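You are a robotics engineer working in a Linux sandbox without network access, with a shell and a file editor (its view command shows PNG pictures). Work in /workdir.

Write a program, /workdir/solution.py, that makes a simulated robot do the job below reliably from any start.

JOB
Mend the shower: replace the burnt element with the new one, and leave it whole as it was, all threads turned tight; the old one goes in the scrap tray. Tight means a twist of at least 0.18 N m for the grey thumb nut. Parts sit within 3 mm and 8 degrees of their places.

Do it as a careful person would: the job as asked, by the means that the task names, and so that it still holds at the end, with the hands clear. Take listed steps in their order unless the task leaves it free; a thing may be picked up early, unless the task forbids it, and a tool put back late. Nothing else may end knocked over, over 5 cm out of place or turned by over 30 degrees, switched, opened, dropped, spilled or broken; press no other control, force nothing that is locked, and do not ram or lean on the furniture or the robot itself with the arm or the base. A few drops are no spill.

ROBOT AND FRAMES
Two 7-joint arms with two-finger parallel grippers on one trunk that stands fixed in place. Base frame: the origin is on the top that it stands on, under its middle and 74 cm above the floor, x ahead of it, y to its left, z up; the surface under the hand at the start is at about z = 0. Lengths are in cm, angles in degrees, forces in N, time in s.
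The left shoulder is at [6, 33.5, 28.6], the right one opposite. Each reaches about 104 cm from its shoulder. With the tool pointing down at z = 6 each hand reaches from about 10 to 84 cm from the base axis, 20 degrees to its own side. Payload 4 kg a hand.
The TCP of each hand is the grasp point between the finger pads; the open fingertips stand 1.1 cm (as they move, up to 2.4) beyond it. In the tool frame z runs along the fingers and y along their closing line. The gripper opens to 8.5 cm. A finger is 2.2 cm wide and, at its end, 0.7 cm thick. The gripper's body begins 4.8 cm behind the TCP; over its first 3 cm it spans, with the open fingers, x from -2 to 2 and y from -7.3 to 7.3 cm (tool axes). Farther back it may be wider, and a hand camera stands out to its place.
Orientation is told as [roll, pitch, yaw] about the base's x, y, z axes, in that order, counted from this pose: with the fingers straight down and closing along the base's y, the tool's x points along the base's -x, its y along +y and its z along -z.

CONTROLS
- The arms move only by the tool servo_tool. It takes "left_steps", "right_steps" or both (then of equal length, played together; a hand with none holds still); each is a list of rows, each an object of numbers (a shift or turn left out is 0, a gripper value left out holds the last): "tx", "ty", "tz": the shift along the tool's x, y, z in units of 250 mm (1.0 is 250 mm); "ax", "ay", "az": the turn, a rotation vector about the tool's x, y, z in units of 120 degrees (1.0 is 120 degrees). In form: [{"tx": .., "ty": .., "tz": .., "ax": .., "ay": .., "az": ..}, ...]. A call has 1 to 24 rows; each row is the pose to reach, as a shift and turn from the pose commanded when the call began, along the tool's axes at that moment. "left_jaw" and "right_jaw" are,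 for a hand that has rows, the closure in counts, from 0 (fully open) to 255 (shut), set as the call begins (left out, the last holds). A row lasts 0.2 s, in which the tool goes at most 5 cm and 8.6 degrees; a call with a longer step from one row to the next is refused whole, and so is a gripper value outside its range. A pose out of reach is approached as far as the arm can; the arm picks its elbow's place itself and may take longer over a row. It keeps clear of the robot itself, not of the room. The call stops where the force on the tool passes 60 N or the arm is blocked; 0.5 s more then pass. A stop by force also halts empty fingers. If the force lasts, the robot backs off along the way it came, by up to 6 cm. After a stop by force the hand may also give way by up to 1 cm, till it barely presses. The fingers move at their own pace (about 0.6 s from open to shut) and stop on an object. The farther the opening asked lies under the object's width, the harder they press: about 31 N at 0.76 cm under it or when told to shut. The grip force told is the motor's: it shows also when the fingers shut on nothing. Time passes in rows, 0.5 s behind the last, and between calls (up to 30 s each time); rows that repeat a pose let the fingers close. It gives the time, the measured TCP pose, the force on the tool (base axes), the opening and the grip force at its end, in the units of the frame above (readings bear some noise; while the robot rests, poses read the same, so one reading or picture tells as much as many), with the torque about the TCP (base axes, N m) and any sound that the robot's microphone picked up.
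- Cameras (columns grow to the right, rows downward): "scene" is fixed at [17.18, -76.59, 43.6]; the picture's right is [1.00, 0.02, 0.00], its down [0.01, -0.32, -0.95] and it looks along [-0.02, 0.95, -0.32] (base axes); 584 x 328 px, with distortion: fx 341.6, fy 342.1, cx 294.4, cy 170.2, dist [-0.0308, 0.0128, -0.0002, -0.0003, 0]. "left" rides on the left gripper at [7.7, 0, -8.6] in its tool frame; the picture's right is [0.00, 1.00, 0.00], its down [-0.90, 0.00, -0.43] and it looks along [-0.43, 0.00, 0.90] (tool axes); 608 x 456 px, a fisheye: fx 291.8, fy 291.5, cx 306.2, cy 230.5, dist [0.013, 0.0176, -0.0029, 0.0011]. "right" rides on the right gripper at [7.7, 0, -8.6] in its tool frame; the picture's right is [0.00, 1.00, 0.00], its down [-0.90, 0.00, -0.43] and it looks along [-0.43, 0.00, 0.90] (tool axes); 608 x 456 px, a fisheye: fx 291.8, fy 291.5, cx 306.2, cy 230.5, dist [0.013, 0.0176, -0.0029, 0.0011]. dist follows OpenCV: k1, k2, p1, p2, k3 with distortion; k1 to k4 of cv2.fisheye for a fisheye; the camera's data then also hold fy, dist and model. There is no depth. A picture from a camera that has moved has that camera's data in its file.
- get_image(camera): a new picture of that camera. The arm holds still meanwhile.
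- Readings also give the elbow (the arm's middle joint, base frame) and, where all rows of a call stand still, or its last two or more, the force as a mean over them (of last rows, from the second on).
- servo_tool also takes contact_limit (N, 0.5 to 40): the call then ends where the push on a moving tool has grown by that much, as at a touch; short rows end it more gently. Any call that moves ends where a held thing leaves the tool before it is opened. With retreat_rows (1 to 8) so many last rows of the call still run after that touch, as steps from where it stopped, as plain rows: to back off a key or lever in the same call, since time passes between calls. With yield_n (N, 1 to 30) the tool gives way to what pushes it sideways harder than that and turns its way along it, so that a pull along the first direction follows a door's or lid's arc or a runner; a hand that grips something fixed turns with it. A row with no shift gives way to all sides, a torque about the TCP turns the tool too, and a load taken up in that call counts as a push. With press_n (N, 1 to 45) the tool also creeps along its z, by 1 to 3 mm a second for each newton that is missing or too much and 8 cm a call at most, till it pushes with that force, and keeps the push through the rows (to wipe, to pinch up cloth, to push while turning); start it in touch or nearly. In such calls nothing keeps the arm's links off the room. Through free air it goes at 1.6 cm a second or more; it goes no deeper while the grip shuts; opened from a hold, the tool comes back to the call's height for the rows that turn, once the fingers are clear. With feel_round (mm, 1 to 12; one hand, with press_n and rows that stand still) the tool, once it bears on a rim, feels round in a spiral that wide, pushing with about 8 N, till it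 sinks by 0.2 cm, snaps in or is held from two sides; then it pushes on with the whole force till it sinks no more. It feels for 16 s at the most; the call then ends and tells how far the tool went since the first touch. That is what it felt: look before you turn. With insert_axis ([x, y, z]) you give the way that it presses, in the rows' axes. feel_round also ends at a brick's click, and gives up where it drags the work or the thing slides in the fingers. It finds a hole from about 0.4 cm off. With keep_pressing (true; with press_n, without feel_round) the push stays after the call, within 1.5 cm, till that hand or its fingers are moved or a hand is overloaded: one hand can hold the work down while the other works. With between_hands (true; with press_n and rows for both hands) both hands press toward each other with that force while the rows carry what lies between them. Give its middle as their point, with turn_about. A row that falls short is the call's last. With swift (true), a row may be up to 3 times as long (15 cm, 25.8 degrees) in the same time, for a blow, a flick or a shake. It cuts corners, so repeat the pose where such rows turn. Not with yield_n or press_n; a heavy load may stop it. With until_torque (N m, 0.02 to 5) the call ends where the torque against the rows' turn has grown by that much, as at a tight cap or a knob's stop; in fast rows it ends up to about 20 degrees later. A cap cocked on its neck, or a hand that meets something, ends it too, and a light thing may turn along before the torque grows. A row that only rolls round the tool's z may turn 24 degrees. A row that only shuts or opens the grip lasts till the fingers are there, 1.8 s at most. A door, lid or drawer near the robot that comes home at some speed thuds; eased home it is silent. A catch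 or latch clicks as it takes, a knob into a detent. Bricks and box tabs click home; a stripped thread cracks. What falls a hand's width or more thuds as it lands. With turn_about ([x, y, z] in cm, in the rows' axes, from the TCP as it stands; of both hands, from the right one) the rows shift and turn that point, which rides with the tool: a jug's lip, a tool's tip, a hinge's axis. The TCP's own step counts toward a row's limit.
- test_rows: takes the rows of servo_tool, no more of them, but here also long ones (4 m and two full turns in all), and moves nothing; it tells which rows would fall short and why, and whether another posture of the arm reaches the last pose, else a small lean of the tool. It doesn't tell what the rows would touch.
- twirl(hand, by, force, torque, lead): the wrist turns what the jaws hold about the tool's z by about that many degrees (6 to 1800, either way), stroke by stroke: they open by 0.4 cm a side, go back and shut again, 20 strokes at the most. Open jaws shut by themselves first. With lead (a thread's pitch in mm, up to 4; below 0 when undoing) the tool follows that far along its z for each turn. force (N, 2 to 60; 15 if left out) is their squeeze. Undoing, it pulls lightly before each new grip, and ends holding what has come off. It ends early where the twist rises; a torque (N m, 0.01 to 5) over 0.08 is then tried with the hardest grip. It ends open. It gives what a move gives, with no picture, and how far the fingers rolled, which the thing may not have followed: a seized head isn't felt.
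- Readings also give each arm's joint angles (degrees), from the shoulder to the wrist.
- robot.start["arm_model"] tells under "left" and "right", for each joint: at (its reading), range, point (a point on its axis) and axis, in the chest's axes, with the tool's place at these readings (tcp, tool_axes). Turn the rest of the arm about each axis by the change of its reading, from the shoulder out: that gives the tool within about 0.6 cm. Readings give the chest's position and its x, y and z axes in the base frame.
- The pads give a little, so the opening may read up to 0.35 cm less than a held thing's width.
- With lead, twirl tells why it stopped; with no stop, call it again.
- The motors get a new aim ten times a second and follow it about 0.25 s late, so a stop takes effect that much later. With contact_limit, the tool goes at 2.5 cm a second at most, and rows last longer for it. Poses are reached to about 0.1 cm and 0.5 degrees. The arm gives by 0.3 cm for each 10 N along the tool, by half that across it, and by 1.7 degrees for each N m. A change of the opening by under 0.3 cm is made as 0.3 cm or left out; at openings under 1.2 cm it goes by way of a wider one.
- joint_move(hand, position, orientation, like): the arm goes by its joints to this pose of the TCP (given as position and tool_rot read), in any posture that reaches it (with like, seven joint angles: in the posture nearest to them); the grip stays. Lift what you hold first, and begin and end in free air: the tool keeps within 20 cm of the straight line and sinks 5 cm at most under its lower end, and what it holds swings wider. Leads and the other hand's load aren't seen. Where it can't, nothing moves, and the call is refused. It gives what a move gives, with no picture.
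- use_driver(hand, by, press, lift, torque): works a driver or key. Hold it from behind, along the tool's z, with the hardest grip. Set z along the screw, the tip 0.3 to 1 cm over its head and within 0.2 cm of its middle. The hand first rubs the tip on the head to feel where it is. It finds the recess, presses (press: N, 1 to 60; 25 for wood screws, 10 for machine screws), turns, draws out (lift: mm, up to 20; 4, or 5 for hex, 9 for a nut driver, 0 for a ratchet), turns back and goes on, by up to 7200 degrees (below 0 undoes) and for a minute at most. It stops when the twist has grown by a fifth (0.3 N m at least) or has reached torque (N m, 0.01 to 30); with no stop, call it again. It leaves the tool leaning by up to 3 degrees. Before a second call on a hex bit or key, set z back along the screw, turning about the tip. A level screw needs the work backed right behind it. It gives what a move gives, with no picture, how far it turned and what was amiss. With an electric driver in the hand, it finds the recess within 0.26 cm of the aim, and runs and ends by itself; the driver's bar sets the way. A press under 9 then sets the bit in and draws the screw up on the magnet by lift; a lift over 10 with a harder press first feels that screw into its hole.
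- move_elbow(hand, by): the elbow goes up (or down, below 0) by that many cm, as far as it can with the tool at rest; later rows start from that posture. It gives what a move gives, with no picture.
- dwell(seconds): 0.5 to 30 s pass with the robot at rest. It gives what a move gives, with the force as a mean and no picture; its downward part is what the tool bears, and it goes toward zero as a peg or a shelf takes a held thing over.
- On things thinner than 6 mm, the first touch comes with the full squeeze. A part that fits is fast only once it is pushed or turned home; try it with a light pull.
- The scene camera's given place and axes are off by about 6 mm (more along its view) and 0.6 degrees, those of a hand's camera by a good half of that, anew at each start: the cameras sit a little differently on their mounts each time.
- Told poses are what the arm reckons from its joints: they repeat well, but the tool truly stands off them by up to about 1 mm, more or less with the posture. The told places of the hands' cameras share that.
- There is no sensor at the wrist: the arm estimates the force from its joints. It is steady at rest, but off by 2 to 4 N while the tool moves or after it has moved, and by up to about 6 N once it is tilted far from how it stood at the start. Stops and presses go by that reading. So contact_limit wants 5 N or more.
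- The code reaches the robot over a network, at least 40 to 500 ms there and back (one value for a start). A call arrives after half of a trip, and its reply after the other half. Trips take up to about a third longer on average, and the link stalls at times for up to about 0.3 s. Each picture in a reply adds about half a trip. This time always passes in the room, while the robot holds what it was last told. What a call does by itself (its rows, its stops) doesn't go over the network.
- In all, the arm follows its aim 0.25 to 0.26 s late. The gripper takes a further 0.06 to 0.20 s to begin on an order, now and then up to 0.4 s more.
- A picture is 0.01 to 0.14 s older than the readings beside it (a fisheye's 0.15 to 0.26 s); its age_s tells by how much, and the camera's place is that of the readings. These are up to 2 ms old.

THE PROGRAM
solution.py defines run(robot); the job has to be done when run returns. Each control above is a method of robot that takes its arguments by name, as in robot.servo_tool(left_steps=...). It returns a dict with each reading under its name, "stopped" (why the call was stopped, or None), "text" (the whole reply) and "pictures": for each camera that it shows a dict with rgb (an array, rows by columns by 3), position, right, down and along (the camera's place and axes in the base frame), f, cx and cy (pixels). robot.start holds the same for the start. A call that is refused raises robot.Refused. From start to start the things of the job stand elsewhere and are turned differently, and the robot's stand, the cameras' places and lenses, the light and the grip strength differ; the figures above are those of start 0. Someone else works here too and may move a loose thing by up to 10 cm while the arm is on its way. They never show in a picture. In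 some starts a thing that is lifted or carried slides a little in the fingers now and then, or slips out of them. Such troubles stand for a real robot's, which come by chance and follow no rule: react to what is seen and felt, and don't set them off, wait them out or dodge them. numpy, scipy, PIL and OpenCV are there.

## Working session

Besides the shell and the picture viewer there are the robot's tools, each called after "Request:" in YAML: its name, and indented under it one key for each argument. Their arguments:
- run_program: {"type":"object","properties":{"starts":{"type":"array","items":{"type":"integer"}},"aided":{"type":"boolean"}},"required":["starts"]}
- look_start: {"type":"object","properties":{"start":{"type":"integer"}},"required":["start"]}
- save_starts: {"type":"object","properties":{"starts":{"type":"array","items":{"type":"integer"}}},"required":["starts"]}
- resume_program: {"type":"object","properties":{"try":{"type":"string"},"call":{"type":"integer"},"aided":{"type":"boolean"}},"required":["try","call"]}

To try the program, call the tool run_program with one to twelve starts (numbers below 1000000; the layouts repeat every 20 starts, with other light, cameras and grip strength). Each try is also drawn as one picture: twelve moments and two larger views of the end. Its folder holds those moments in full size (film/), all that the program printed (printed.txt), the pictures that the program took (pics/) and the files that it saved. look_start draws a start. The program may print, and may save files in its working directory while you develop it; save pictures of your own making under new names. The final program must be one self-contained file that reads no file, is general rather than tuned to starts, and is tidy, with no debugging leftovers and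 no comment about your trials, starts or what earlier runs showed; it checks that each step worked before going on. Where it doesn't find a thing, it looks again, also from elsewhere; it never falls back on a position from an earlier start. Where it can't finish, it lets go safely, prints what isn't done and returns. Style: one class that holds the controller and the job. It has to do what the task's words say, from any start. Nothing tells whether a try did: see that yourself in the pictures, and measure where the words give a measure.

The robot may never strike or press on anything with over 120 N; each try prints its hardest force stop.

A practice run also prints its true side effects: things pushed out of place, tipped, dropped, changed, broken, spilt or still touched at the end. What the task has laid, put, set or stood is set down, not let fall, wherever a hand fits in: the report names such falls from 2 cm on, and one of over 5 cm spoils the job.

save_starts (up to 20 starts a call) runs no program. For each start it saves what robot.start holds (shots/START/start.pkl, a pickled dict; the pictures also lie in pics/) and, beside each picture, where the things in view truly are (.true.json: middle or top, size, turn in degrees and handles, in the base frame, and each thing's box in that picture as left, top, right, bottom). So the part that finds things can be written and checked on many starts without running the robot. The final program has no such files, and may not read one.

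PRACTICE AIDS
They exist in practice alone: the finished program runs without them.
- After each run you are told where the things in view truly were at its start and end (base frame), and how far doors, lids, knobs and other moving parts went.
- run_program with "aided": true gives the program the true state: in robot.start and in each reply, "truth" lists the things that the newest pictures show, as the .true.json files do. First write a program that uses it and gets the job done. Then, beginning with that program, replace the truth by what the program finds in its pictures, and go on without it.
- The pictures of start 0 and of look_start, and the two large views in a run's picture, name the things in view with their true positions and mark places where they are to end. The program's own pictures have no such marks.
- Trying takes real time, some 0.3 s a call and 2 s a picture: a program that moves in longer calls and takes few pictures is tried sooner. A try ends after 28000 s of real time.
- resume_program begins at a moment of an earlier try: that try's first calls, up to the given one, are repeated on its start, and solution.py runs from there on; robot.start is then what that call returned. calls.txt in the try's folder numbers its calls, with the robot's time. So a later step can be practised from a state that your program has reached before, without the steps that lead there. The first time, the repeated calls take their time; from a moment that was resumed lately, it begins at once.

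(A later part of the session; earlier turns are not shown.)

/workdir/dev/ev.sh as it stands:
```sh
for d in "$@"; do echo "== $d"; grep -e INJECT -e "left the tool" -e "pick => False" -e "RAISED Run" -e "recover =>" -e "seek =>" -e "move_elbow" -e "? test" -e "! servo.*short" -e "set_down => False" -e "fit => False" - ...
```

```bash
cd /workdir; F() { grep -v -e "choose [12]\.[0-9]* P.*J7 -\?\(80\|0\)$" -e "fit_face" -e "look_round =>" -e which_way | cut -c1-230 | awk '/\? test/{n++; if(n>6)next} {print}'; }; for s in 84 106; do echo == $s; awk '/take_off burnt/{f=1} f' runs/026_start$s/log.txt | F | head -90; done
```

```text
== 84
 163  27  456.9  take_off burnt element
 172  27  470.7   take_hold P([21.54 -0.04  7.8 ] yaw -0 up 1.00) => None hold [ 0.1  -0.01  4.87] err [ 0.04 -0.04  0.  ] true yaw -90.0 tilt 0
 173  27  472.2     ! servo_tool {} -> None pop (21.49,-0.10,13.59) gap 3.74 F (-1.40,0.50,-2.20) J7 -4.10 
 176  28  476.1    take_hold P([21.53 -0.03 18.71] yaw -0 up 1.00) => None hold [ 0.1  -0.01  4.92] err [ 0.03 -0.03  0.01] true yaw -90.0 tilt 0
 176  28  476.1   check_hold => None hold [ 0.1  -0.01  4.92] P([21.53 -0.03 18.71] yaw -0 up 1.00)err [ 0.03 -0.03  0.01] true yaw -90.0 tilt 0
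 176  28  476.1  take_off => None 
 176  28  476.1  scrap burnt element
 176  28  476.1   look_round [ 10.65 -16.27   4.  ]
 180  28  480.5    INJECTED DROP burnt element P([17.71 -5.8  23.96] yaw -140 up -1.00)
 181  28  482.1      ! servo_tool {'right_jaw': 118} -> None thud (14.43,-10.54,24.04) gap 4.56 F (0.30,-0.80,-1.20) J7 -49.30 
 182  28  483.6   look_round RAISED InterruptedError()
 182  28  483.6  scrap RAISED InterruptedError()
 182  28  483.6  recover burnt element
 183  28  484.9   seek burnt element
 183  28  484.9    look_round [ 14.44 -10.51   2.2 ]
 198  31  501.1    search dark => (0.53,P([ 17.27 -13.46   1.9 ] yaw 83 up 0.00)) 
 198  31  501.1    look_round [ 17.53 -11.28   1.9 ]
 214  34  522.9     search dark => (0.50,P([ 17.63 -11.41   0.  ] yaw -0 up 1.00)) 
 214  34  522.9     search dark => (0.58,P([ 16.87 -13.32   1.9 ] yaw 75 up 0.00)) 
 214  34  522.9   seek => None P([ 16.87 -13.32   1.9 ] yaw 75 up 0.00)err [-0.26 -0.49 -0.95] true yaw 165.0 tilt 39
 214  34  522.9  recover => None 
 214  34  522.9  fetch burnt element
 214  34  522.9   pick burnt element False
 215  34  522.9    choose 4.30 P([17.25 -9.59  2.79] yaw -105 up -0.91) -24 room -3.4 J7 4
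 220  34  532.4       ! servo_tool {} -> stopped in row 4 (right hand): the force on the tool passed its limit at 60 N (the readings are from after the stop); the commanded pose is now the measured one None (17.74,-7.59,7.77) gap 
 220  34  532.4    close_on RAISED RuntimeError('the arm was stopped: stopped in row 4 (right hand): the force on the tool passed its limit at 60 N (the readings are from after the stop); the commanded pose is now the measured one
 220  34  532.4   pick RAISED RuntimeError('the arm was stopped: stopped in row 4 (right hand): the force on the tool passed its limit at 60 N (the readings are from after the stop); the commanded pose is now the measured one')
 220  34  532.4  fetch RAISED RuntimeError('the arm was stopped: stopped in row 4 (right hand): the force on the tool passed its limit at 60 N (the readings are from after the stop); the commanded pose is now the measured one')
 220  34  532.4  withdraw
 222  34  536.6  withdraw => None 
 222  34  536.6  end
== 106
 239  39  563.0  take_off burnt element
 250  39  581.6   take_hold P([26.52 -4.98  7.8 ] yaw -0 up 1.00) => None hold [0.03 0.01 4.81] err [0.02 0.02 0.  ] true yaw -90.0 tilt 0
 251  39  583.2     ! servo_tool {} -> None pop (26.60,-5.03,13.59) gap 3.75 F (-0.90,0.80,-1.40) J7 -5.20 
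 254  40  587.1    take_hold P([26.52 -4.95 18.76] yaw 0 up 1.00) => None hold [0.03 0.02 4.81] err [ 0.02  0.05 -0.04] true yaw -90.0 tilt 0
 254  40  587.1   check_hold => None hold [0.03 0.02 4.81] P([26.52 -4.95 18.76] yaw 0 up 1.00)err [ 0.02  0.05 -0.04] true yaw -90.0 tilt 0
 254  40  587.1  take_off => None 
 254  40  587.1  scrap burnt element
 254  40  587.1   look_round [ 22.   -26.92   4.  ]
 258  40  592.1    INJECTED DROP burnt element P([ 24.74 -13.91  23.99] yaw -172 up -1.00)
 259  40  593.6      ! servo_tool {'right_jaw': 118} -> None thud (23.76,-18.03,24.05) gap 4.56 F (0.10,1.30,-0.70) J7 -52.20 
 260  40  595.0   look_round RAISED InterruptedError()
 260  40  595.0  scrap RAISED InterruptedError()
 260  40  595.0  recover burnt element
 261  40  596.2   seek burnt element
 261  40  596.2    look_round [ 23.76 -17.98   2.2 ]
 276  43  612.4    search dark => (0.74,P([ 22.18 -18.27   1.9 ] yaw 147 up 0.00)) 
 276  43  612.4    look_round [ 20.33 -17.07   1.9 ]
 291  46  632.5     search dark => (0.54,P([ 20.65 -16.88   0.  ] yaw -0 up 1.00)) 
 291  46  632.5     search dark => (0.73,P([ 22.33 -18.19   1.9 ] yaw 155 up 0.00)) 
 291  46  632.5   seek => None P([ 22.33 -18.19   1.9 ] yaw 155 up 0.00)err [ 0.03 -0.26  0.  ] true yaw -122.0 tilt 90
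 291  46  632.5  recover => None 
 291  46  632.5  fetch burnt element
 291  46  632.5   pick burnt element False
 292  46  632.5    choose 4.30 P([ 21.44 -18.44   2.79] yaw 155 up -0.91) -24 room 0.1 J7 -9
 301  47  653.6     take_hold P([ 22.07 -18.73   1.9 ] yaw 155 up 0.00) => None hold [ 1.01 -0.01  0.62] err [-0.02 -0.1   0.05] true yaw -116.0 tilt 90
 301  47  653.6    close_on P([ 21.44 -18.44   2.79] yaw 155 up -0.91) => True 
 304  48  656.8    check_hold => None hold [ 1.01 -0.01  0.62] P([ 23.24 -19.22   4.43] yaw 156 up -0.00)err [-0.07 -0.11  0.13] true yaw -115.0 tilt 90
 305  48  659.1   pick => True 
 305  48  659.1  fetch => None 
 305  48  659.1  scrap burnt element
 305  48  659.1   look_round [ 22.   -26.92   4.  ]
 309  48  664.4      ! servo_tool {} -> stopped in row 2 (right hand): the arm was blocked (hand on something outside); the commanded pose is now the measured one None (24.32,-26.06,18.22) gap 4.12 F (5.20,-0.10,-1.00) J7 -80.50 
 309  48  664.4   look_round RAISED RuntimeError('the arm was stopped: stopped in row 2 (right hand): the arm was blocked (hand on something outside); the commanded pose is now the measured one')
 309  48  664.4  scrap RAISED RuntimeError('the arm was stopped: stopped in row 2 (right hand): the arm was blocked (hand on something outside); the commanded pose is now the measured one')
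 309  48  664.4  withdraw
 310  48  665.9   park burnt element
 310  48  665.9    set_down [54] (-24) 1.80
 311  48  665.9     choose -14.48 P([ 49.08 -34.58   2.88] yaw 135 up -0.91) room 3.2 J7 -24
 315  49  671.3     check_hold => None hold [ 1.01 -0.01  0.62] P([ 49.23 -35.34   5.68] yaw 135 up 0.00)err [-0.12 -0.08  0.09] true yaw -136.0 tilt 90
 317  49  675.4        ! servo_tool {'contact_limit': 6} -> stopped in row 7 (right hand): the force on the tool changed by as much as was asked; the commanded pose now lies on the row's line, as far along as the tool got None (49
 317  49  675.4     lower 6 => True z 3.86 foot 2.87
 319  49  678.6     seek burnt element
 319  49  678.6      look_round [ 48.05 -33.41   1.93]
 325  50  685.9         ! move_elbow {'hand': 'right', 'by': 25} -> None None (48.05,-33.41,15.89) gap 5.60 F (-0.10,0.70,-0.50) J7 -70.90 
 335  52  697.4      search dark => (0.81,P([ 50.11 -35.72   1.9 ] yaw 133 up 0.00)) 
 335  52  697.4       search dark => (0.50,P([ 49.2  -33.84   0.  ] yaw 135 up 1.00)) 
 335  52  697.4       search dark => (0.80,P([ 50.14 -35.7    1.9 ] yaw 134 up 0.00)) 
 335  52  697.4     seek => None P([ 50.14 -35.7    1.9 ] yaw 134 up 0.00)err [-0.19 -0.31  0.  ] true yaw -134.0 tilt 90
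 335  52  697.4    set_down => True 
 335  52  697.4   park => True 
 337  52  702.4  withdraw => None 
 337  52  702.4  end
```

```bash
cd /workdir; F() { grep -v -e "choose [12]\.[0-9]* P.*J7 -\?\(80\|0\)$" -e "fit_face" -e "look_round =>" -e which_way -e search -e check_hold | cut -c1-250 ; }; for s in 100 110; do echo == $s; cat runs/026_start$s/log.txt | F | awk '/\? test/{n++; if(n>3)next} !/\? test/{n=0} {print}' | tail -50; done; sh dev/ev.sh runs/026_start105 runs/026_start108
```

```text
== 100
left_finger_gap: 8.53
left_finger_force: 0.0
 637  89  909.7    set_down RAISED RuntimeError('the arm does not reach a pose that it needs')
 637  89  909.7   park RAISED RuntimeError('the arm does not reach a pose that it needs')
 637  89  909.7  fetch RAISED RuntimeError('the arm does not reach a pose that it needs')
 637  89  909.7  withdraw
 638  89  911.5   park new element
 638  89  911.5    set_down [38] (45) 1.80
 639  89  911.5       ? test 5 right hand would fall short: row 2, 3, 4, 5 (row 2: the arm would meet the other arm; short by 6.8 cm and 72.0 degrees; another posture of the arm reaches the last pose)
 640  89  911.5       ? test 7 right hand would fall short: row 3, 4, 5, 6, 7 (row 3: joint 6, 7 at its end (1 is at the shoulder); short by 0.1 cm and 67.0 degrees; another posture of the arm reaches the last pose)
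 641  89  911.5       ? test 5 right hand would fall short: row 3, 4, 5 (row 3: joint 6, 7 at its end (1 is at the shoulder); short by 1.1 cm and 45.0 degrees; another posture of the arm reaches the last pose)
 652  89  911.5     choose 3.99 P([ 8.26 14.71  3.32] yaw 165 up -0.71) room 3.3 J7 -147
 653  89  911.5       ? test 4 right hand would fall short: row 2, 3, 4 (row 2: the arm would meet the other arm; short by 6.2 cm and 72.0 degrees; another posture of the arm reaches the last pose)
 654  89  911.5       ? test 7 right hand would fall short: row 3, 4, 5, 6, 7 (row 3: joint 6, 7 at its end (1 is at the shoulder); short by 0.1 cm and 67.0 degrees; another posture of the arm reaches the last pose)
 655  89  917.1       ! servo_tool {} -> None None (16.67,21.11,19.81) gap 3.69 F (-1.80,-0.20,-2.80) J7 78.20 clock: 917.1
left_position: [17.02, 61.94, 39.58]
left_tool_rot: [-0.2, -0.1, 179.7]
left_ft_force: [1.6, 1.0, -0.8]
left_wrist_torque: [-0.03, 0.28, 0.05]
left_finger_gap: 8.53
left_finger_force: 0.0
 656  89  918.0       ! servo_tool {} -> None None (16.65,21.11,19.86) gap 3.69 F (-1.80,-0.20,-2.80) J7 78.20 clock: 918.0
left_position: [17.02, 61.94, 39.57]
left_tool_rot: [-0.2, -0.1, 179.7]
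left_ft_force: [1.6, 1.1, -0.8]
left_wrist_torque: [-0.04, 0.27, 0.04]
left_finger_gap: 8.53
left_finger_force: 0.1
 657  89  918.9       ! move_elbow {'hand': 'right', 'by': 25} -> None None (16.65,21.11,19.85) gap 3.69 F (-1.90,-0.20,-2.80) J7 78.20 
 658  89  919.7       ! servo_tool {} -> None None (16.65,21.11,19.85) gap 3.69 F (-1.80,-0.30,-2.80) J7 78.20 clock: 919.7
left_position: [17.02, 61.94, 39.58]
left_tool_rot: [-0.2, -0.1, 179.7]
left_ft_force: [1.6, 1.1, -0.7]
left_wrist_torque: [-0.05, 0.28, 0.04]
left_finger_gap: 8.53
left_finger_force: 0.0
 659  89  920.7       ! move_elbow {'hand': 'right', 'by': 25} -> None None (16.65,21.11,19.85) gap 3.69 F (-1.90,-0.20,-2.70) J7 78.20 
 660  89  921.5       ! servo_tool {} -> None None (16.65,21.11,19.85) gap 3.69 F (-1.80,-0.20,-2.70) J7 78.20 clock: 921.5
left_position: [17.02, 61.94, 39.58]
left_tool_rot: [-0.2, -0.1, 179.7]
left_ft_force: [1.5, 1.0, -0.8]
left_wrist_torque: [-0.03, 0.27, 0.04]
left_finger_gap: 8.53
left_finger_force: 0.0
 661  89  924.5    set_down RAISED RuntimeError('the arm does not reach a pose that it needs')
 661  89  924.5   park RAISED RuntimeError('the arm does not reach a pose that it needs')
 664  89  935.4      ! servo_tool {'contact_limit': 6} -> stopped in row 8 (right hand): the force on the tool changed by as much as was asked; the commanded pose now lies on the row's line, as far along as the tool got None (19.37,23.42,4.80) gap 3.
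 664  89  935.4   lower 6 => True z 4.80 foot 3.91
 667  89  941.6  withdraw => None 
 667  89  941.6  end
== 110
 815 121 1010.8   push_home rose
 816 121 1012.4       ! servo_tool {'contact_limit': 10} -> stopped in row 4 (right hand): the force on the tool changed by as much as was asked; the commanded pose now lies on the row's line, as far along as the tool got None (21.44,0.05,16.81) gap 
 816 121 1012.4    lower 10 => True z 16.81 foot 9.30
 817 121 1013.4   push_home => True 
 818 121 1014.5   standing_proud rose
 822 122 1016.6   standing_proud => -0.08 
 822 122 1016.6  fit => True 
 822 122 1016.6  fetch thumb nut
 822 122 1016.6   pick thumb nut False
 823 122 1016.6    choose 0.00 P([36.   16.07  2.61] yaw -120 up -1.00) 0 room 7.2 J7 1
 829 123 1021.9     sight thumb nut => P([36.01 16.09  0.01] yaw 150 up 1.00) err [ 0.   -0.01  0.01] true yaw 8.0 tilt 0
 832 124 1024.5     sight thumb nut => P([36.04 16.03  0.01] yaw 150 up 1.00) err [ 0.04 -0.07  0.01] true yaw 8.0 tilt 0
 832 124 1024.5    home_in P([36.   16.07  2.61] yaw -120 up -1.00) => P([36.04 16.03  2.61] yaw -120 up -1.00) 
 837 125 1030.3     take_hold P([36.15 16.    0.01] yaw 150 up 1.00) => None hold [-0.    0.07  2.59] err [ 0.04 -0.    0.01] true yaw 8.0 tilt 0
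 837 125 1030.3    close_on P([36.04 16.03  2.61] yaw -120 up -1.00) => True 
 840 126 1032.4     take_hold P([36.1  15.9   2.94] yaw 150 up 1.00) => None hold [-0.    0.09  2.58] err [-0.01 -0.1  -0.01] true yaw 8.0 tilt 0
 841 126 1033.9   pick => True 
 841 126 1033.9  fetch => None 
 841 126 1033.9  fit thumb nut
 841 126 1033.9   thread_on thumb nut
 842 126 1033.9    choose 0.48 P([21.44 -0.1  19.38] yaw -30 up -1.00) 240 room 0.6 J7 85
 845 126 1035.8    INJECTED DROP thumb nut P([35.45 15.54 17.84] yaw -116 up -1.00)
 846 126 1037.0      ! servo_tool {'right_jaw': 132} -> None thud (32.20,11.67,18.96) gap 4.17 F (0.20,-1.10,0.80) J7 20.00 
 847 126 1038.0   thread_on RAISED InterruptedError()
 847 126 1038.0  fit RAISED InterruptedError()
 847 126 1038.0  recover thumb nut
 849 126 1040.2   seek thumb nut
 849 126 1040.2    look_round [32.2  11.72  0.95]
 864 129 1053.8   seek => None P([30.45 12.72  1.9 ] yaw -180 up -1.00)err [-0.05  0.02  0.  ] true yaw -177.0 tilt 180
 864 129 1053.8  recover => None 
 864 129 1053.8  fetch thumb nut
 864 129 1053.8   pick thumb nut False
 865 129 1055.7      ! move_elbow {'hand': 'right', 'by': 25} -> None None (32.24,11.70,14.93) gap 5.14 F (0.40,-0.70,1.00) J7 69.00 
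 866 129 1055.7    choose 0.20 P([30.17 13.77  2.83] yaw -75 up -0.87) -30 room 3.0 J7 28
 874 130 1065.4     take_hold P([30.45 12.72  1.9 ] yaw -180 up -1.00) => None hold [-0.53  0.08  1.37] err [ 0.05  0.02 -0.  ] true yaw -178.0 tilt 180
 874 130 1065.4    close_on P([30.17 13.77  2.83] yaw -75 up -0.87) => True 
 878 131 1069.0   pick => True 
 878 131 1069.0   park thumb nut
 878 131 1069.0    set_down [58] (45) 1.80
 879 131 1069.0       ? test 4 right hand would fall short: row 2 (row 2: the arm would meet the robot's body; short by 0.6 cm and 8.0 degrees; another posture of the arm reaches the last pose)
 880 131 1069.0     choose -16.98 P([26.98 19.08  3.36] yaw 180 up -0.71) room 1.9 J7 -138
 887 132 1081.1        ! servo_tool {'contact_limit': 6} -> stopped in row 7 (right hand): the arm was blocked (arm near the robot's body); the commanded pose is now the measured one None (27.03,19.07,4.08) gap 3.33 F (-0.30,-0.90,-0.20) J7 -125.20 
 887 132 1081.1     lower 6 => True z 4.08 foot 2.74
 889 132 1082.9       ! servo_tool {} -> stopped in row 1 (right hand): the arm was blocked (arm near the robot's body); the commanded pose is now the measured one None (27.03,19.08,4.08) gap 5.11 F (-0.40,-0.90,-0.10) J7 -125.20 
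 889 132 1082.9    set_down RAISED RuntimeError("the arm was stopped: stopped in row 1 (right hand): the arm was blocked (arm near the robot's body); the commanded pose is now the measured one")
 889 132 1082.9   park RAISED RuntimeError("the arm was stopped: stopped in row 1 (right hand): the arm was blocked (arm near the robot's body); the commanded pose is now the measured one")
 889 132 1082.9  fetch RAISED RuntimeError("the arm was stopped: stopped in row 1 (right hand): the arm was blocked (arm near the robot's body); the commanded pose is now the measured one")
 889 132 1082.9  withdraw
 891 132 1087.2  withdraw => None 
 891 132 1087.2  end
== runs/026_start105
 39 11 69.5 ? test 4 every row is in reach
 62 12 310.5 ! move_elbow {'hand': 'right', 'by': 25} -> None None (26.56,-0.00,21.44) gap 3.40 F (-0.40,0.20,0.30) J7 117.70 
 65 12 315.3 INJECTED DROP thumb nut P([11.07 14.09 21.73] yaw -101 up -1.00)
 85 15 339.3 ! move_elbow {'hand': 'right', 'by': 25} -> None None (10.53,14.55,14.90) gap 5.08 F (0.20,0.60,0.50) J7 74.30 
 92 16 349.5 ! move_elbow {'hand': 'right', 'by': 25} -> None None (16.02,15.49,15.80) gap 5.08 F (-0.50,-0.80,-0.90) J7 -64.00 
 94 16 351.2 ! move_elbow {'hand': 'right', 'by': 25} -> None None (16.02,15.49,15.79) gap 5.08 F (-0.80,0.30,-0.90) J7 -70.20 
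 103 18 361.7 seek => None P([16.22 15.51 0. ] yaw -0 up 1.00)err [-0.08 0.21 0. ] true yaw 31.0 tilt 0
 103 18 361.7 recover => None 
 187 30 475.7 INJECTED DROP burnt element P([26.54 0.01 22.94] yaw -122 up -1.00)
 194 31 482.5 recover => None 
 243 39 543.7 ! move_elbow {'hand': 'right', 'by': 25} -> None None (26.02,17.80,16.24) gap 4.80 F (-1.10,0.10,-0.30) J7 -68.00 
 253 41 554.5 seek => None P([25.89 17.72 0. ] yaw 6 up 1.00)err [-0.01 0.02 -0. ] true yaw -24.0 tilt 0
 274 45 578.0 INJECTED DROP new element P([25.92 17.67 16.82] yaw -105 up -1.00)
 293 48 600.4 seek => None P([25.92 17.64 0. ] yaw -2 up 1.00)err [0.02 0.04 0. ] true yaw -32.0 tilt 0
 293 48 600.4 recover => None 
 391 67 724.2 ! servo_tool {} -> stopped in row 4 (right hand): the held thing left the tool; the commanded pose is now the measured one thud (46.62,-36.50,19.52) 
 399 68 735.0 ! move_elbow {'hand': 'right', 'by': 25} -> None None (46.66,-36.45,17.08) gap 4.96 F (-0.30,0.90,0.40) J7 -68.20 
 426 73 767.6 seek => None P([ 46.4 -32.11 0. ] yaw -0 up 1.00)err [-0. -0.01 0. ] true yaw -146.0 tilt 0
 426 73 767.6 recover => None 
 484 83 840.9 INJECTED DROP thumb nut P([10.52 14.62 10.19] yaw -105 up -1.00)
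 499 85 859.2 ! move_elbow {'hand': 'right', 'by': 25} -> None None (10.37,14.45,14.95) gap 5.12 F (-1.00,0.40,0.30) J7 -6.80 
 504 86 864.4 seek => None P([10.32 14.63 0. ] yaw -0 up 1.00)err [-0.08 0.23 0. ] true yaw 26.0 tilt 0
 504 86 864.4 recover => None 
== runs/026_start108
 40 11 74.2 ? test 4 every row is in reach
 63 12 316.7 ! move_elbow {'hand': 'right', 'by': 25} -> None None (21.49,5.03,21.40) gap 3.27 F (0.80,-0.50,2.30) J7 117.80 
 67 12 323.7 INJECTED DROP thumb nut P([25.48 24.92 11.11] yaw -105 up -1.00)
 86 15 347.6 seek => None P([25.88 24.83 0. ] yaw -0 up 1.00)err [-0.12 0.13 0. ] true yaw 3.0 tilt 0
 86 15 347.6 recover => None 
 141 24 422.9 ! move_elbow {'hand': 'right', 'by': 25} -> None None (36.01,-47.07,17.49) gap 7.16 F (0.00,-0.10,1.60) J7 6.30 
 157 25 447.1 INJECTED DROP chamber P([24.63 8.28 24.04] yaw -114 up -1.00)
 197 33 504.6 ! move_elbow {'hand': 'right', 'by': 25} -> None None (41.01,29.07,16.31) gap 7.16 F (-0.90,-2.00,4.00) J7 -33.70 
 198 33 504.6 ? test 4 right hand would fall short: row 2, 3 (row 2: joint 4 at its end (1 is at the shoulder); short by 0.5 cm and 12.0 degrees; another posture 
 200 33 504.6 ? test 4 right hand would fall short: row 2, 3 (row 2: joint 4 at its end (1 is at the shoulder); short by 0.8 cm and 17.0 degrees; another posture 
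 206 34 517.7 seek => None P([50.19 30.59 2.7 ] yaw -95 up 0.00)err [-0.08 0.2 0.05] true yaw -6.0 tilt 90
 206 34 517.7 recover => None 
 206 34 517.7 pick RAISED RuntimeError('a place is out of reach')
 206 34 517.7 fetch RAISED RuntimeError('a place is out of reach')
```

```bash
cd /workdir && ls dev runs | tail -60 && wc -l dev/main.py && sed -n 1,400p dev/main.py
```

```text
021_start80
021_start81
022_start74
022_start75
022_start77
022_start78
022_start79
022_start80
022_start82
022_start83
022_start84
022_start85
023_start75
023_start77
023_start79
023_start82
023_start83
023_start84
023_start85
023_start86
023_start87
023_start88
023_start89
023_start90
024_start74
024_start75
024_start77
024_start86
024_start88
024_start90
024_start91
024_start92
024_start93
024_start94
024_start95
024_start96
025_start100
025_start101
025_start102
025_start74
025_start77
025_start80
025_start84
025_start92
025_start93
025_start97
025_start98
025_start99
026_start100
026_start103
026_start104
026_start105
026_start106
026_start107
026_start108
026_start109
026_start110
026_start111
026_start84
026_start98
1131 dev/main.py
"""Mend the shower: take it apart, swap the burnt element for the new one and close it again.

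The right arm does the work and looks through its own camera. Lengths are in cm, angles in degrees.
"""
import heapq
from collections import namedtuple
from functools import partial
from itertools import product
from operator import itemgetter

import cv2
import numpy as np
from scipy.ndimage import binary_opening, distance_transform_edt, map_coordinates
from scipy.optimize import least_squares
from scipy.spatial.transform import Rotation

Pose = namedtuple('Pose', 'p R')
View = namedtuple('View', 'tool rgb clear')  # clear: the pixels that the hand and its load don't cover
Load = namedtuple('Load', 'part hold lean')  # hold: the part's pose in the tool frame
Block = namedtuple('Block', 'x y yaw half_u half_v radius bottom top')  # an upright box with rounded corners

# Every part is round, with its origin in the middle of its foot. colour, face: its colour as a whole and on top;
# profile: (radius, height) from foot to top; circles: radii of the edges on top; width: where it is gripped;
# grip: the TCP's height above its foot; seat, touch: its foot's height when fitted, and when it misses the rod.
Part = namedtuple('Part', 'name colour face profile circles width grip seat touch')
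NUT = Part('thumb nut', 'grey', 'plain', ((1.7, 0), (1.7, 1.5), (1.4, 1.9)), (1.415,), 3.3, 2.6, 15.6, 16.8)
ROSE = Part('rose', 'plain', 'white', ((6.3, 0), (6.0, 4.9), (1.6, 6.3)), (0.38, 1.55), 3.15, 7.45, 9.3, 12.1)
RING = Part('sealing ring', 'red', 'red', ((2.0, 0), (2.0, 1.0)), (1.12, 2.0), 4.0, 2.5, 12.8, 13.6)
CHAMBER = Part('chamber', 'blue', 'blue', ((2.7, 0), (2.7, 5.4), (1.2, 6.2)), (0.38, 0.88), 5.35, 5.2, 7.4, 11.6)
OLD = Part('burnt element', 'dark', 'dark', ((1.9, 0), (1.9, 4.4)), (0.5, 1.92), 3.75, 4.8, 7.8, 16.8)
NEW = OLD._replace(name='new element', colour='plain', face='white')

SHOWER = ((4.5, 0), (6.3, 3.5), (6.0, 9.2))  # profile of the closed shower, from SHOWER_FOOT up
SHOWER_FOOT, ROSE_FACE, ROD_TIP, OVER_ROD, PITCH_MM = 5.0, 14.2, 16.8, 23.5, 1.25
JET_RINGS = np.array([2.277, 3.143, 4.008, 4.874])  # the rose's jets lie on these circles
BOARD, TRAY, TRAY_FLOOR = (15.0, 17.0, 1.5), (13.0, 10.0, 3.0), 0.4
UNKNOWN_HEIGHT = 30.0  # taken for whatever else stands on the table

UPPER_ARM, FOREARM, HAND = 42.08, 31.43, 30.95
MAST = [Block(0, 0, 0, 0, 0, 5.0, 0, 8), Block(-1.5, 0, 0, 8.8, 2.9, 0, 7.5, 10.6), Block(-3, 0, 0, 2, 0, 2.2, 0, 60)]
PLAY = 1.8  # the open fingers stand this much wider than a part
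TIP_BACK, TIP_OVER = -30, 45  # a part gripped at the one lean and let go at the other settles a quarter turn on
STATIONS = (((24, -2, 0), (32, -30, 180), (28, 18, 210)), ((42, 4, 200), (42, -24, 150), (22, 30, 260)))  # x, y, yaw

UP = np.array([0.0, 0.0, 1.0])
DOWN = np.diag([-1.0, 1.0, -1.0])


def turn(axes, degrees):
    return Rotation.from_euler(axes, degrees, degrees=True).as_matrix()


def pointing(yaw, lean=0.0):
    """Axes of a tool that points down; a positive lean raises its camera."""
    return turn('yz', [lean, yaw]) @ DOWN


def compose(a, b):
    return Pose(a.p + a.R @ b.p, a.R @ b.R)


def inverse(pose):
    return Pose(-pose.R.T @ pose.p, pose.R.T)


def shifted(pose, by):
    return Pose(pose.p + by, pose.R)


def drawn_back(pose, distance):
    return shifted(pose, -distance * pose.R[:, 2])


def standing(xy, z=0.0, yaw=0.0):
    return Pose(np.array([xy[0], xy[1], z], float), turn('z', yaw))


def placed(pose, points):
    return pose.p + points @ pose.R.T


def wrap(degrees, period=360.0):
    return (degrees + period / 2) % period - period / 2


def yaw_of(R):
    return np.degrees(np.arctan2(-R[0, 1], R[1, 1]))


def bearing(vector):
    return np.degrees(np.arctan2(vector[1], vector[0]))


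def ramp(values, zero, one):
    return np.clip((values - zero) / (one - zero), 0, 1)


def circle(count):
    angles = np.arange(count) * 2 * np.pi / count
    return np.stack([np.cos(angles), np.sin(angles), np.zeros(count)], 1)


def grid(xs, ys):
    return np.stack(np.meshgrid(xs, ys, indexing='ij'), -1).reshape(-1, 2)


def patch(half, step):
    ticks = np.arange(-half, half + step / 2, step)
    return grid(ticks, ticks)


def lathe(profile):
    return np.concatenate([radius * circle(16) + z * UP for radius, z in profile])


def cuboid(size):
    return np.array([(x, y, z) for x in (-0.5, 0.5) for y in (-0.5, 0.5) for z in (0, 1)]) * size


def height(part):
    return part.profile[-1][1]


def middle(part, pose):
    return pose.p + height(part) / 2 * pose.R[:, 2]


def upright(pose):
    return pose.R[2, 2] > 0.9


def tip_reach(gap):
    """How far the fingertips stand beyond the TCP at this opening."""
    return np.sqrt(5.75 ** 2 - (gap / 2 - 0.55) ** 2) - 3.3


def fingertips(gap):
    return np.array([(x, y * gap / 2, tip_reach(gap)) for x in (1.1, -1.1) for y in (-1, 1)])


def hand_balls(gap):
    """Centres and radii of balls that cover the hand and its camera, in the tool frame."""
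    side = [(gap / 2 + 0.3, tip_reach(gap) - 0.9, 1.0), (gap / 2 + 0.7, -0.8, 1.3), (gap / 2 + 1.4, -3.2, 1.7),
            (5.2, -6.4, 2.1), (2.5, -6.6, 2.1)]
    body = [(0, -11.5, 4.0), (7.9, -9.8, 2.6), (-3.5, -11, 2.3), (0, -16, 4.6), (4.5, -17, 4.0), (0, -23, 4.8), (0, -31, 6.0)]
    balls = np.array([(0, s * y, z, r) for y, z, r in side for s in (-1, 1)] + [(x, 0, z, r) for x, z, r in body])
    return balls[:, :3], balls[:, 3]


def beside(points, blocks):
    """Level distance of each point from each block, negative within its outline."""
    x, y, yaw, half_u, half_v, radius = np.array(blocks, float).T[:6]
    along = (points[:, :1] - x + 1j * (points[:, 1:2] - y)) * np.exp(-1j * np.radians(yaw))
    return box_distance(abs(along.real) - half_u, abs(along.imag) - half_v) - radius


def box_distance(a, b):
    return np.hypot(np.maximum(a, 0), np.maximum(b, 0)) + np.minimum(np.maximum(a, b), 0)


def read(image, pixels):
    """Values of a float image at these pixels; 0.5 outside it."""
    lookup = pixels.reshape(len(pixels), -1, 2).astype(np.float32)
    values = cv2.remap(image, lookup, None, cv2.INTER_LINEAR, borderValue=(0.5, 0.5, 0.5))
    return values.reshape(*pixels.shape[:-1], *image.shape[2:])


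def dark_dots(rgb):
    """Pixel positions of small round dark spots on a light ground."""
    grey = rgb.mean(2)
    depth = cv2.GaussianBlur(grey, (0, 0), 3.0) - cv2.GaussianBlur(grey, (0, 0), 1.2)
    peaks = (depth == cv2.dilate(depth, np.ones((5, 5), np.uint8))) & (depth > 4) & (cv2.blur(grey, (9, 9)) > 80)
    v, u = np.array(np.nonzero(peaks[1:-1, 1:-1])) + 1
    uu = 2 * depth[v, u] - depth[v, u + 1] - depth[v, u - 1] + 1e-6
    vv = 2 * depth[v, u] - depth[v + 1, u] - depth[v - 1, u] + 1e-6
    uv = (depth[v + 1, u + 1] + depth[v - 1, u - 1] - depth[v + 1, u - 1] - depth[v - 1, u + 1]) / 4
    dots = np.stack([u + (depth[v, u + 1] - depth[v, u - 1]) / (2 * uu), v + (depth[v + 1, u] - depth[v - 1, u]) / (2 * vv)], 1)
    return dots[uu * vv - uv ** 2 > 0.2 * (uu + vv) ** 2]


class ShowerRepair:
    """The controller and the job.

    A step raises InterruptedError when its part has left the fingers, and RuntimeError when it can't go on.
    """

    def __init__(self, robot):
        self.robot = robot
        self.state = robot.start
        chest = np.array(robot.start['chest position'])
        self.shoulders = {hand: chest + [*robot.start['arm_model'][hand]['point'][0][:2], 0] for hand in ('left', 'right')}
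        camera = robot.start['pictures']['right']
        self.focal, self.centre = np.array([camera['f'], camera['fy']]), np.array([camera['cx'], camera['cy']])
        self.distortion = [*camera['dist'][::-1], 1.0]
        axes = Rotation.from_matrix(np.array([camera['right'], camera['down'], camera['along']]).T).as_matrix()
        self.mount = compose(inverse(self.tool()), Pose(np.array(camera['position']), axes))
        self.rod = self.board = self.tray = self.contacts = None
        self.open_table = np.ones((80, 140))  # for each cell of the table, its distance from anything unknown
        self.stack = [OLD, CHAMBER, RING, ROSE, NUT]  # what is on the rod
        self.places = {}  # poses of the loose parts
        self.unsure = {NEW}  # loose parts that have to be looked over before they are gripped
        self.dropped = {}  # where parts left the fingers
        self.spoilt = []  # spots at which parts are not to be set down again
        self.load = None
        self.sounds = ''
        self.chance = np.random.default_rng(0)  # varies a grip that has failed

    # The arm

    def call(self, control, **arguments):
        self.state = getattr(self.robot, control)(**arguments)
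        self.sounds += str(self.state.get('heard', ''))
        stopped = self.state['stopped'] or ''
        if self.load and ('left the tool' in stopped or not self.grips(self.load.part)):
            raise InterruptedError
        return stopped

    def grips(self, part):
        return abs(self.state['right_finger_gap'] - part.width) < 0.7

    def jaws(self, gap):
        self.call('servo_tool', right_steps=[{}], right_jaw=int(np.clip(round(255 * (1 - gap / 8.5)), 0, 255)))

    def release(self, play=PLAY):
        part, self.load = self.load.part, None
        self.jaws(part.width + play)

    def tool(self):
        return Pose(np.array(self.state['right_position']), turn('xyz', self.state['right_tool_rot']) @ DOWN)

    def posture(self, pose, hand='right'):
        """Joint angles that reach a pose with the elbow up."""
        side = 1 if hand == 'right' else -1
        wrist = pose.p - HAND * pose.R[:, 2] - self.shoulders[hand]
        elbow = np.arccos(np.clip((wrist @ wrist - UPPER_ARM ** 2 - FOREARM ** 2) / (2 * UPPER_ARM * FOREARM), -1, 1))
        lift = np.arctan2(np.hypot(*wrist[:2]), wrist[2]) - np.arctan2(FOREARM * np.sin(elbow), UPPER_ARM + FOREARM * np.cos(elbow))
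        swing, lift, elbow = bearing(wrist), np.degrees(lift), np.degrees(elbow)
        rest = turn('yz', [lift + elbow, swing]).T @ pose.R @ turn('z', 180)
        twist, bend, roll = bearing(rest[:, 2]), bearing([rest[2, 2], np.hypot(*rest[:2, 2])]), bearing(rest[2] * [-1, 1, 0])
        return np.array([side * swing, lift, 0.0, elbow, -side * twist, bend, -side * roll])

    def reaches(self, pose):
        elbow, twist, bend, roll = self.posture(pose)[3:]
        return 18 < elbow < 141 and abs(twist) < 80 and 15 < bend < 114 and abs(roll) < 150

    def strain(self, pose):
        """How near a pose takes the wrist to its limits, or to being stretched straight."""
        twist, bend, roll = abs(self.posture(pose)[4:])
        return roll / 200 + 1.5 * (ramp(roll, 120, 150) + ramp(twist, 50, 80) + ramp(bend, 30, 15))

    def rolled(self, point, roll=0.0, lean=0.0):
        """The tool at a point, with its last joint turned about this far from the middle of its range."""
        return Pose(np.array(point, float), pointing(bearing(self.shoulders['right'] - point) + roll, lean))

    def above(self, pose, z):
        """The pose at height z, drawn in toward the shoulder as far as the arm needs."""
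        pose = shifted(pose, (z - pose.p[2]) * UP)
        inward = (self.shoulders['right'] - pose.p) * [1, 1, 0]
        for _ in range(30):
            if self.posture(pose)[3] < 22:
                pose = shifted(pose, inward / np.linalg.norm(inward))
        return pose

    def path(self, start, goal, step=3.5):
        """Poses along a straight line, turning the way that the wrist has room for."""
        first, last = self.posture(start), self.posture(goal)
        roll = self.state['right_joint angles'][6] if np.allclose(start.R, self.tool().R, atol=0.05) else first[6]
        expected = last[0] - first[0] + wrap(roll + last[6] - first[6]) - roll
        spin = expected + wrap(yaw_of(goal.R) - yaw_of(start.R) - expected)
        lean = Rotation.from_matrix(start.R.T @ turn('z', -spin) @ goal.R).as_rotvec()
        rows = max(np.linalg.norm(goal.p - start.p) / step, (abs(spin) + np.degrees(np.linalg.norm(lean))) / 7.5, 1)
        paces = np.ones(int(np.ceil(rows)))
        if step > 1:
            paces = np.r_[0.5, paces[1:], 0.5]
        return [Pose(start.p + share * (goal.p - start.p),
                     turn('z', share * spin) @ start.R @ Rotation.from_rotvec(share * lean).as_matrix())
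                for share in np.cumsum(paces) / paces.sum()]

    def near(self, pose, distance, angle):
        miss = compose(inverse(self.tool()), pose)
        return np.linalg.norm(miss.p) < distance and np.degrees(Rotation.from_matrix(miss.R).magnitude()) < angle

    def row(self, pose):
        step = compose(inverse(self.tool()), pose)
        values = [*step.p / 25, *Rotation.from_matrix(step.R).as_rotvec(degrees=True) / 120]
        return dict(zip(('tx', 'ty', 'tz', 'ax', 'ay', 'az'), map(float, values)))

    def passable(self, stops):
        """Whether the arm gets to these poses, one after the other, without its wrist turning over."""
        poses = [self.tool()]
        for stop in stops:
            leg = self.path(poses[-1], stop)
            if any(abs(twist) > 90 or bend < 12 for twist, bend in (self.posture(pose)[4:6] for pose in leg[::2])):
                return False
            poses += leg[11:-1:12] + leg[-1:]
        return 'fall short' not in self.robot.test_rows(right_steps=[self.row(pose) for pose in poses[1:]])['text']

    def follow(self, poses, **options):
        """Servo through poses; tells whether the tool was stopped on the way."""
        for chunk in np.array_split(np.arange(len(poses)), -(-len(poses) // 22)):
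            if self.call('servo_tool', right_steps=[self.row(poses[index]) for index in chunk], **options):
                return True
            if not self.near(poses[chunk[-1]], 1.0, 1.0):
                break
        return False

    def move(self, goal, step=3.5):
        start = self.tool()
        for attempt in range(4):
            if attempt > 1:
                self.call('move_elbow', hand='right', by=25)
            if self.follow(self.path(self.tool(), goal, step)):
                raise RuntimeError('the arm was stopped: ' + self.state['stopped'])
            if self.near(goal, 0.6, 3.0):
                return
        self.follow(self.path(self.tool(), start, step))
        raise RuntimeError('the arm does not reach a pose that it needs')

    def settle(self, goal):
        for _ in range(4):
            self.move(goal, step=1.5)
            if np.linalg.norm((self.tool().p - goal.p)[:2]) < 0.04:
                return

    def lower(self, depth, force, step=0.3):
        """Go down by depth at most; tells whether the tool met something with this force."""
        return self.follow(self.path(self.tool(), shifted(self.tool(), -depth * UP), step), contact_limit=force)

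    def rise(self, z):
        if self.tool().p[2] < z - 0.3:
            self.move(self.above(self.tool(), z))

    def swing(self, hand, goal):
        self.call('joint_move', hand=hand, position=goal.p.tolist(), like=self.posture(goal, hand).tolist(),
                  orientation=Rotation.from_matrix(goal.R @ DOWN).as_euler('xyz', degrees=True).tolist())

    def straighten(self):
        """Bring the arm back to its usual posture if its wrist has turned over or its elbow has strayed."""
        bend, roll = self.state['right_joint angles'][5:]
        if bend < 0:
            self.rise(36)
            self.swing('right', self.rolled([*self.rod, 36]))
        elif abs(wrap(self.posture(self.tool())[6] - roll)) > 15:
            self.call('move_elbow', hand='right', by=25)

    # The room

    def supports(self):
        """Level surfaces above the table on which a part can lie."""
        blocks = [Block(*self.board.p[:2], yaw_of(self.board.R), BOARD[0] / 2, BOARD[1] / 2, 0, 0, BOARD[2]),
                  Block(*self.tray.p[:2], yaw_of(self.tray.R), TRAY[0] / 2, TRAY[1] / 2, 0, 0, TRAY_FLOOR)]
        return blocks + [Block(*self.rod, 0, 0, 0, 6.3, 0, ROSE_FACE if ROSE in self.stack else ROSE.seat)]

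    def ground(self, spots):
        blocks = self.supports()
        return ((beside(spots, blocks) < 0) * [block.top for block in blocks]).max(1)

    def obstacles(self, but=None):
        blocks = MAST + self.supports()
        blocks += [Block(*self.shoulders[hand][:2], 0, 0, 0, 6.0, 0, top) for hand, top in (('left', 80), ('right', 45))]
        blocks += [Block(*self.rod, 0, 0, 0, 0.8, 0, ROD_TIP), Block(*self.rod, yaw_of(self.board.R), 9, 1.2, 0, 0, 8)]
        blocks += [Block(*self.rod, 0, 0, 0, min(part.width / 2, 2.7), 0, part.seat + height(part)) for part in self.stack]
        for u, v in ((1, 0), (-1, 0), (0, 1), (0, -1)):
            wall = placed(self.tray, np.array([u, v, 0]) * TRAY / 2)
            blocks.append(Block(*wall[:2], yaw_of(self.tray.R), abs(v) * TRAY[0] / 2, abs(u) * TRAY[1] / 2, 0.15, 0, TRAY[2]))
        for part, pose in self.places.items():
            if part is not but:
                centre, points = middle(part, pose), placed(pose, lathe(part.profile))
                blocks.append(Block(*centre[:2], 0, 0, 0, np.hypot(*(points - centre).T[:2]).max(), 0, points[:, 2].max()))
        return np.array(blocks, float)

    def beside_unknown(self, points):
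        return map_coordinates(self.open_table, (points[:, :2] + [0, 70]).T, order=1, mode='nearest')

    def distance(self, points, blocks):
        """Distance of each point from the nearest block or unknown thing."""
        z = points[:, 2:]
        known = box_distance(beside(points, blocks), np.maximum(z - blocks[:, 7], blocks[:, 6] - z)).min(1)
        return np.minimum(known, box_distance(self.beside_unknown(points), z[:, 0] - UNKNOWN_HEIGHT))

    def clearance(self, poses, gap, blocks):
        centres, radii = hand_balls(gap)
        return min((self.distance(placed(pose, centres), blocks) - radii).min() for pose in poses)

    def choose(self, options, gap, but=None):
        """Of options (cost, pose, ...), the best by its cost, by the room that the hand has and by the way there."""
        blocks = self.obstacles(but)
        queue, patience = sorted((option[0], index, 'room') for index, option in enumerate(options)), 60
        while queue:
            cost, index, to_check = heapq.heappop(queue)
            goal, *way = (drawn_back(options[index][1], distance) for distance in (0, 4, 8, 12))
            if not to_check:
                return options[index]
            if to_check == 'route':
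                blocked = patience > 0 and not self.route(way[-1], goal)
                patience -= blocked
                heapq.heappush(queue, (cost + 30 * blocked, index, ''))
            elif all(map(self.reaches, [goal] + way)) and self.clearance(way, gap, blocks) > -0.5:
                room = self.clearance([goal] + way, gap, blocks)
                cost += self.strain(goal) + np.interp(room, [-3, 0, 1, 3], [45, 5, 2, 0])
```

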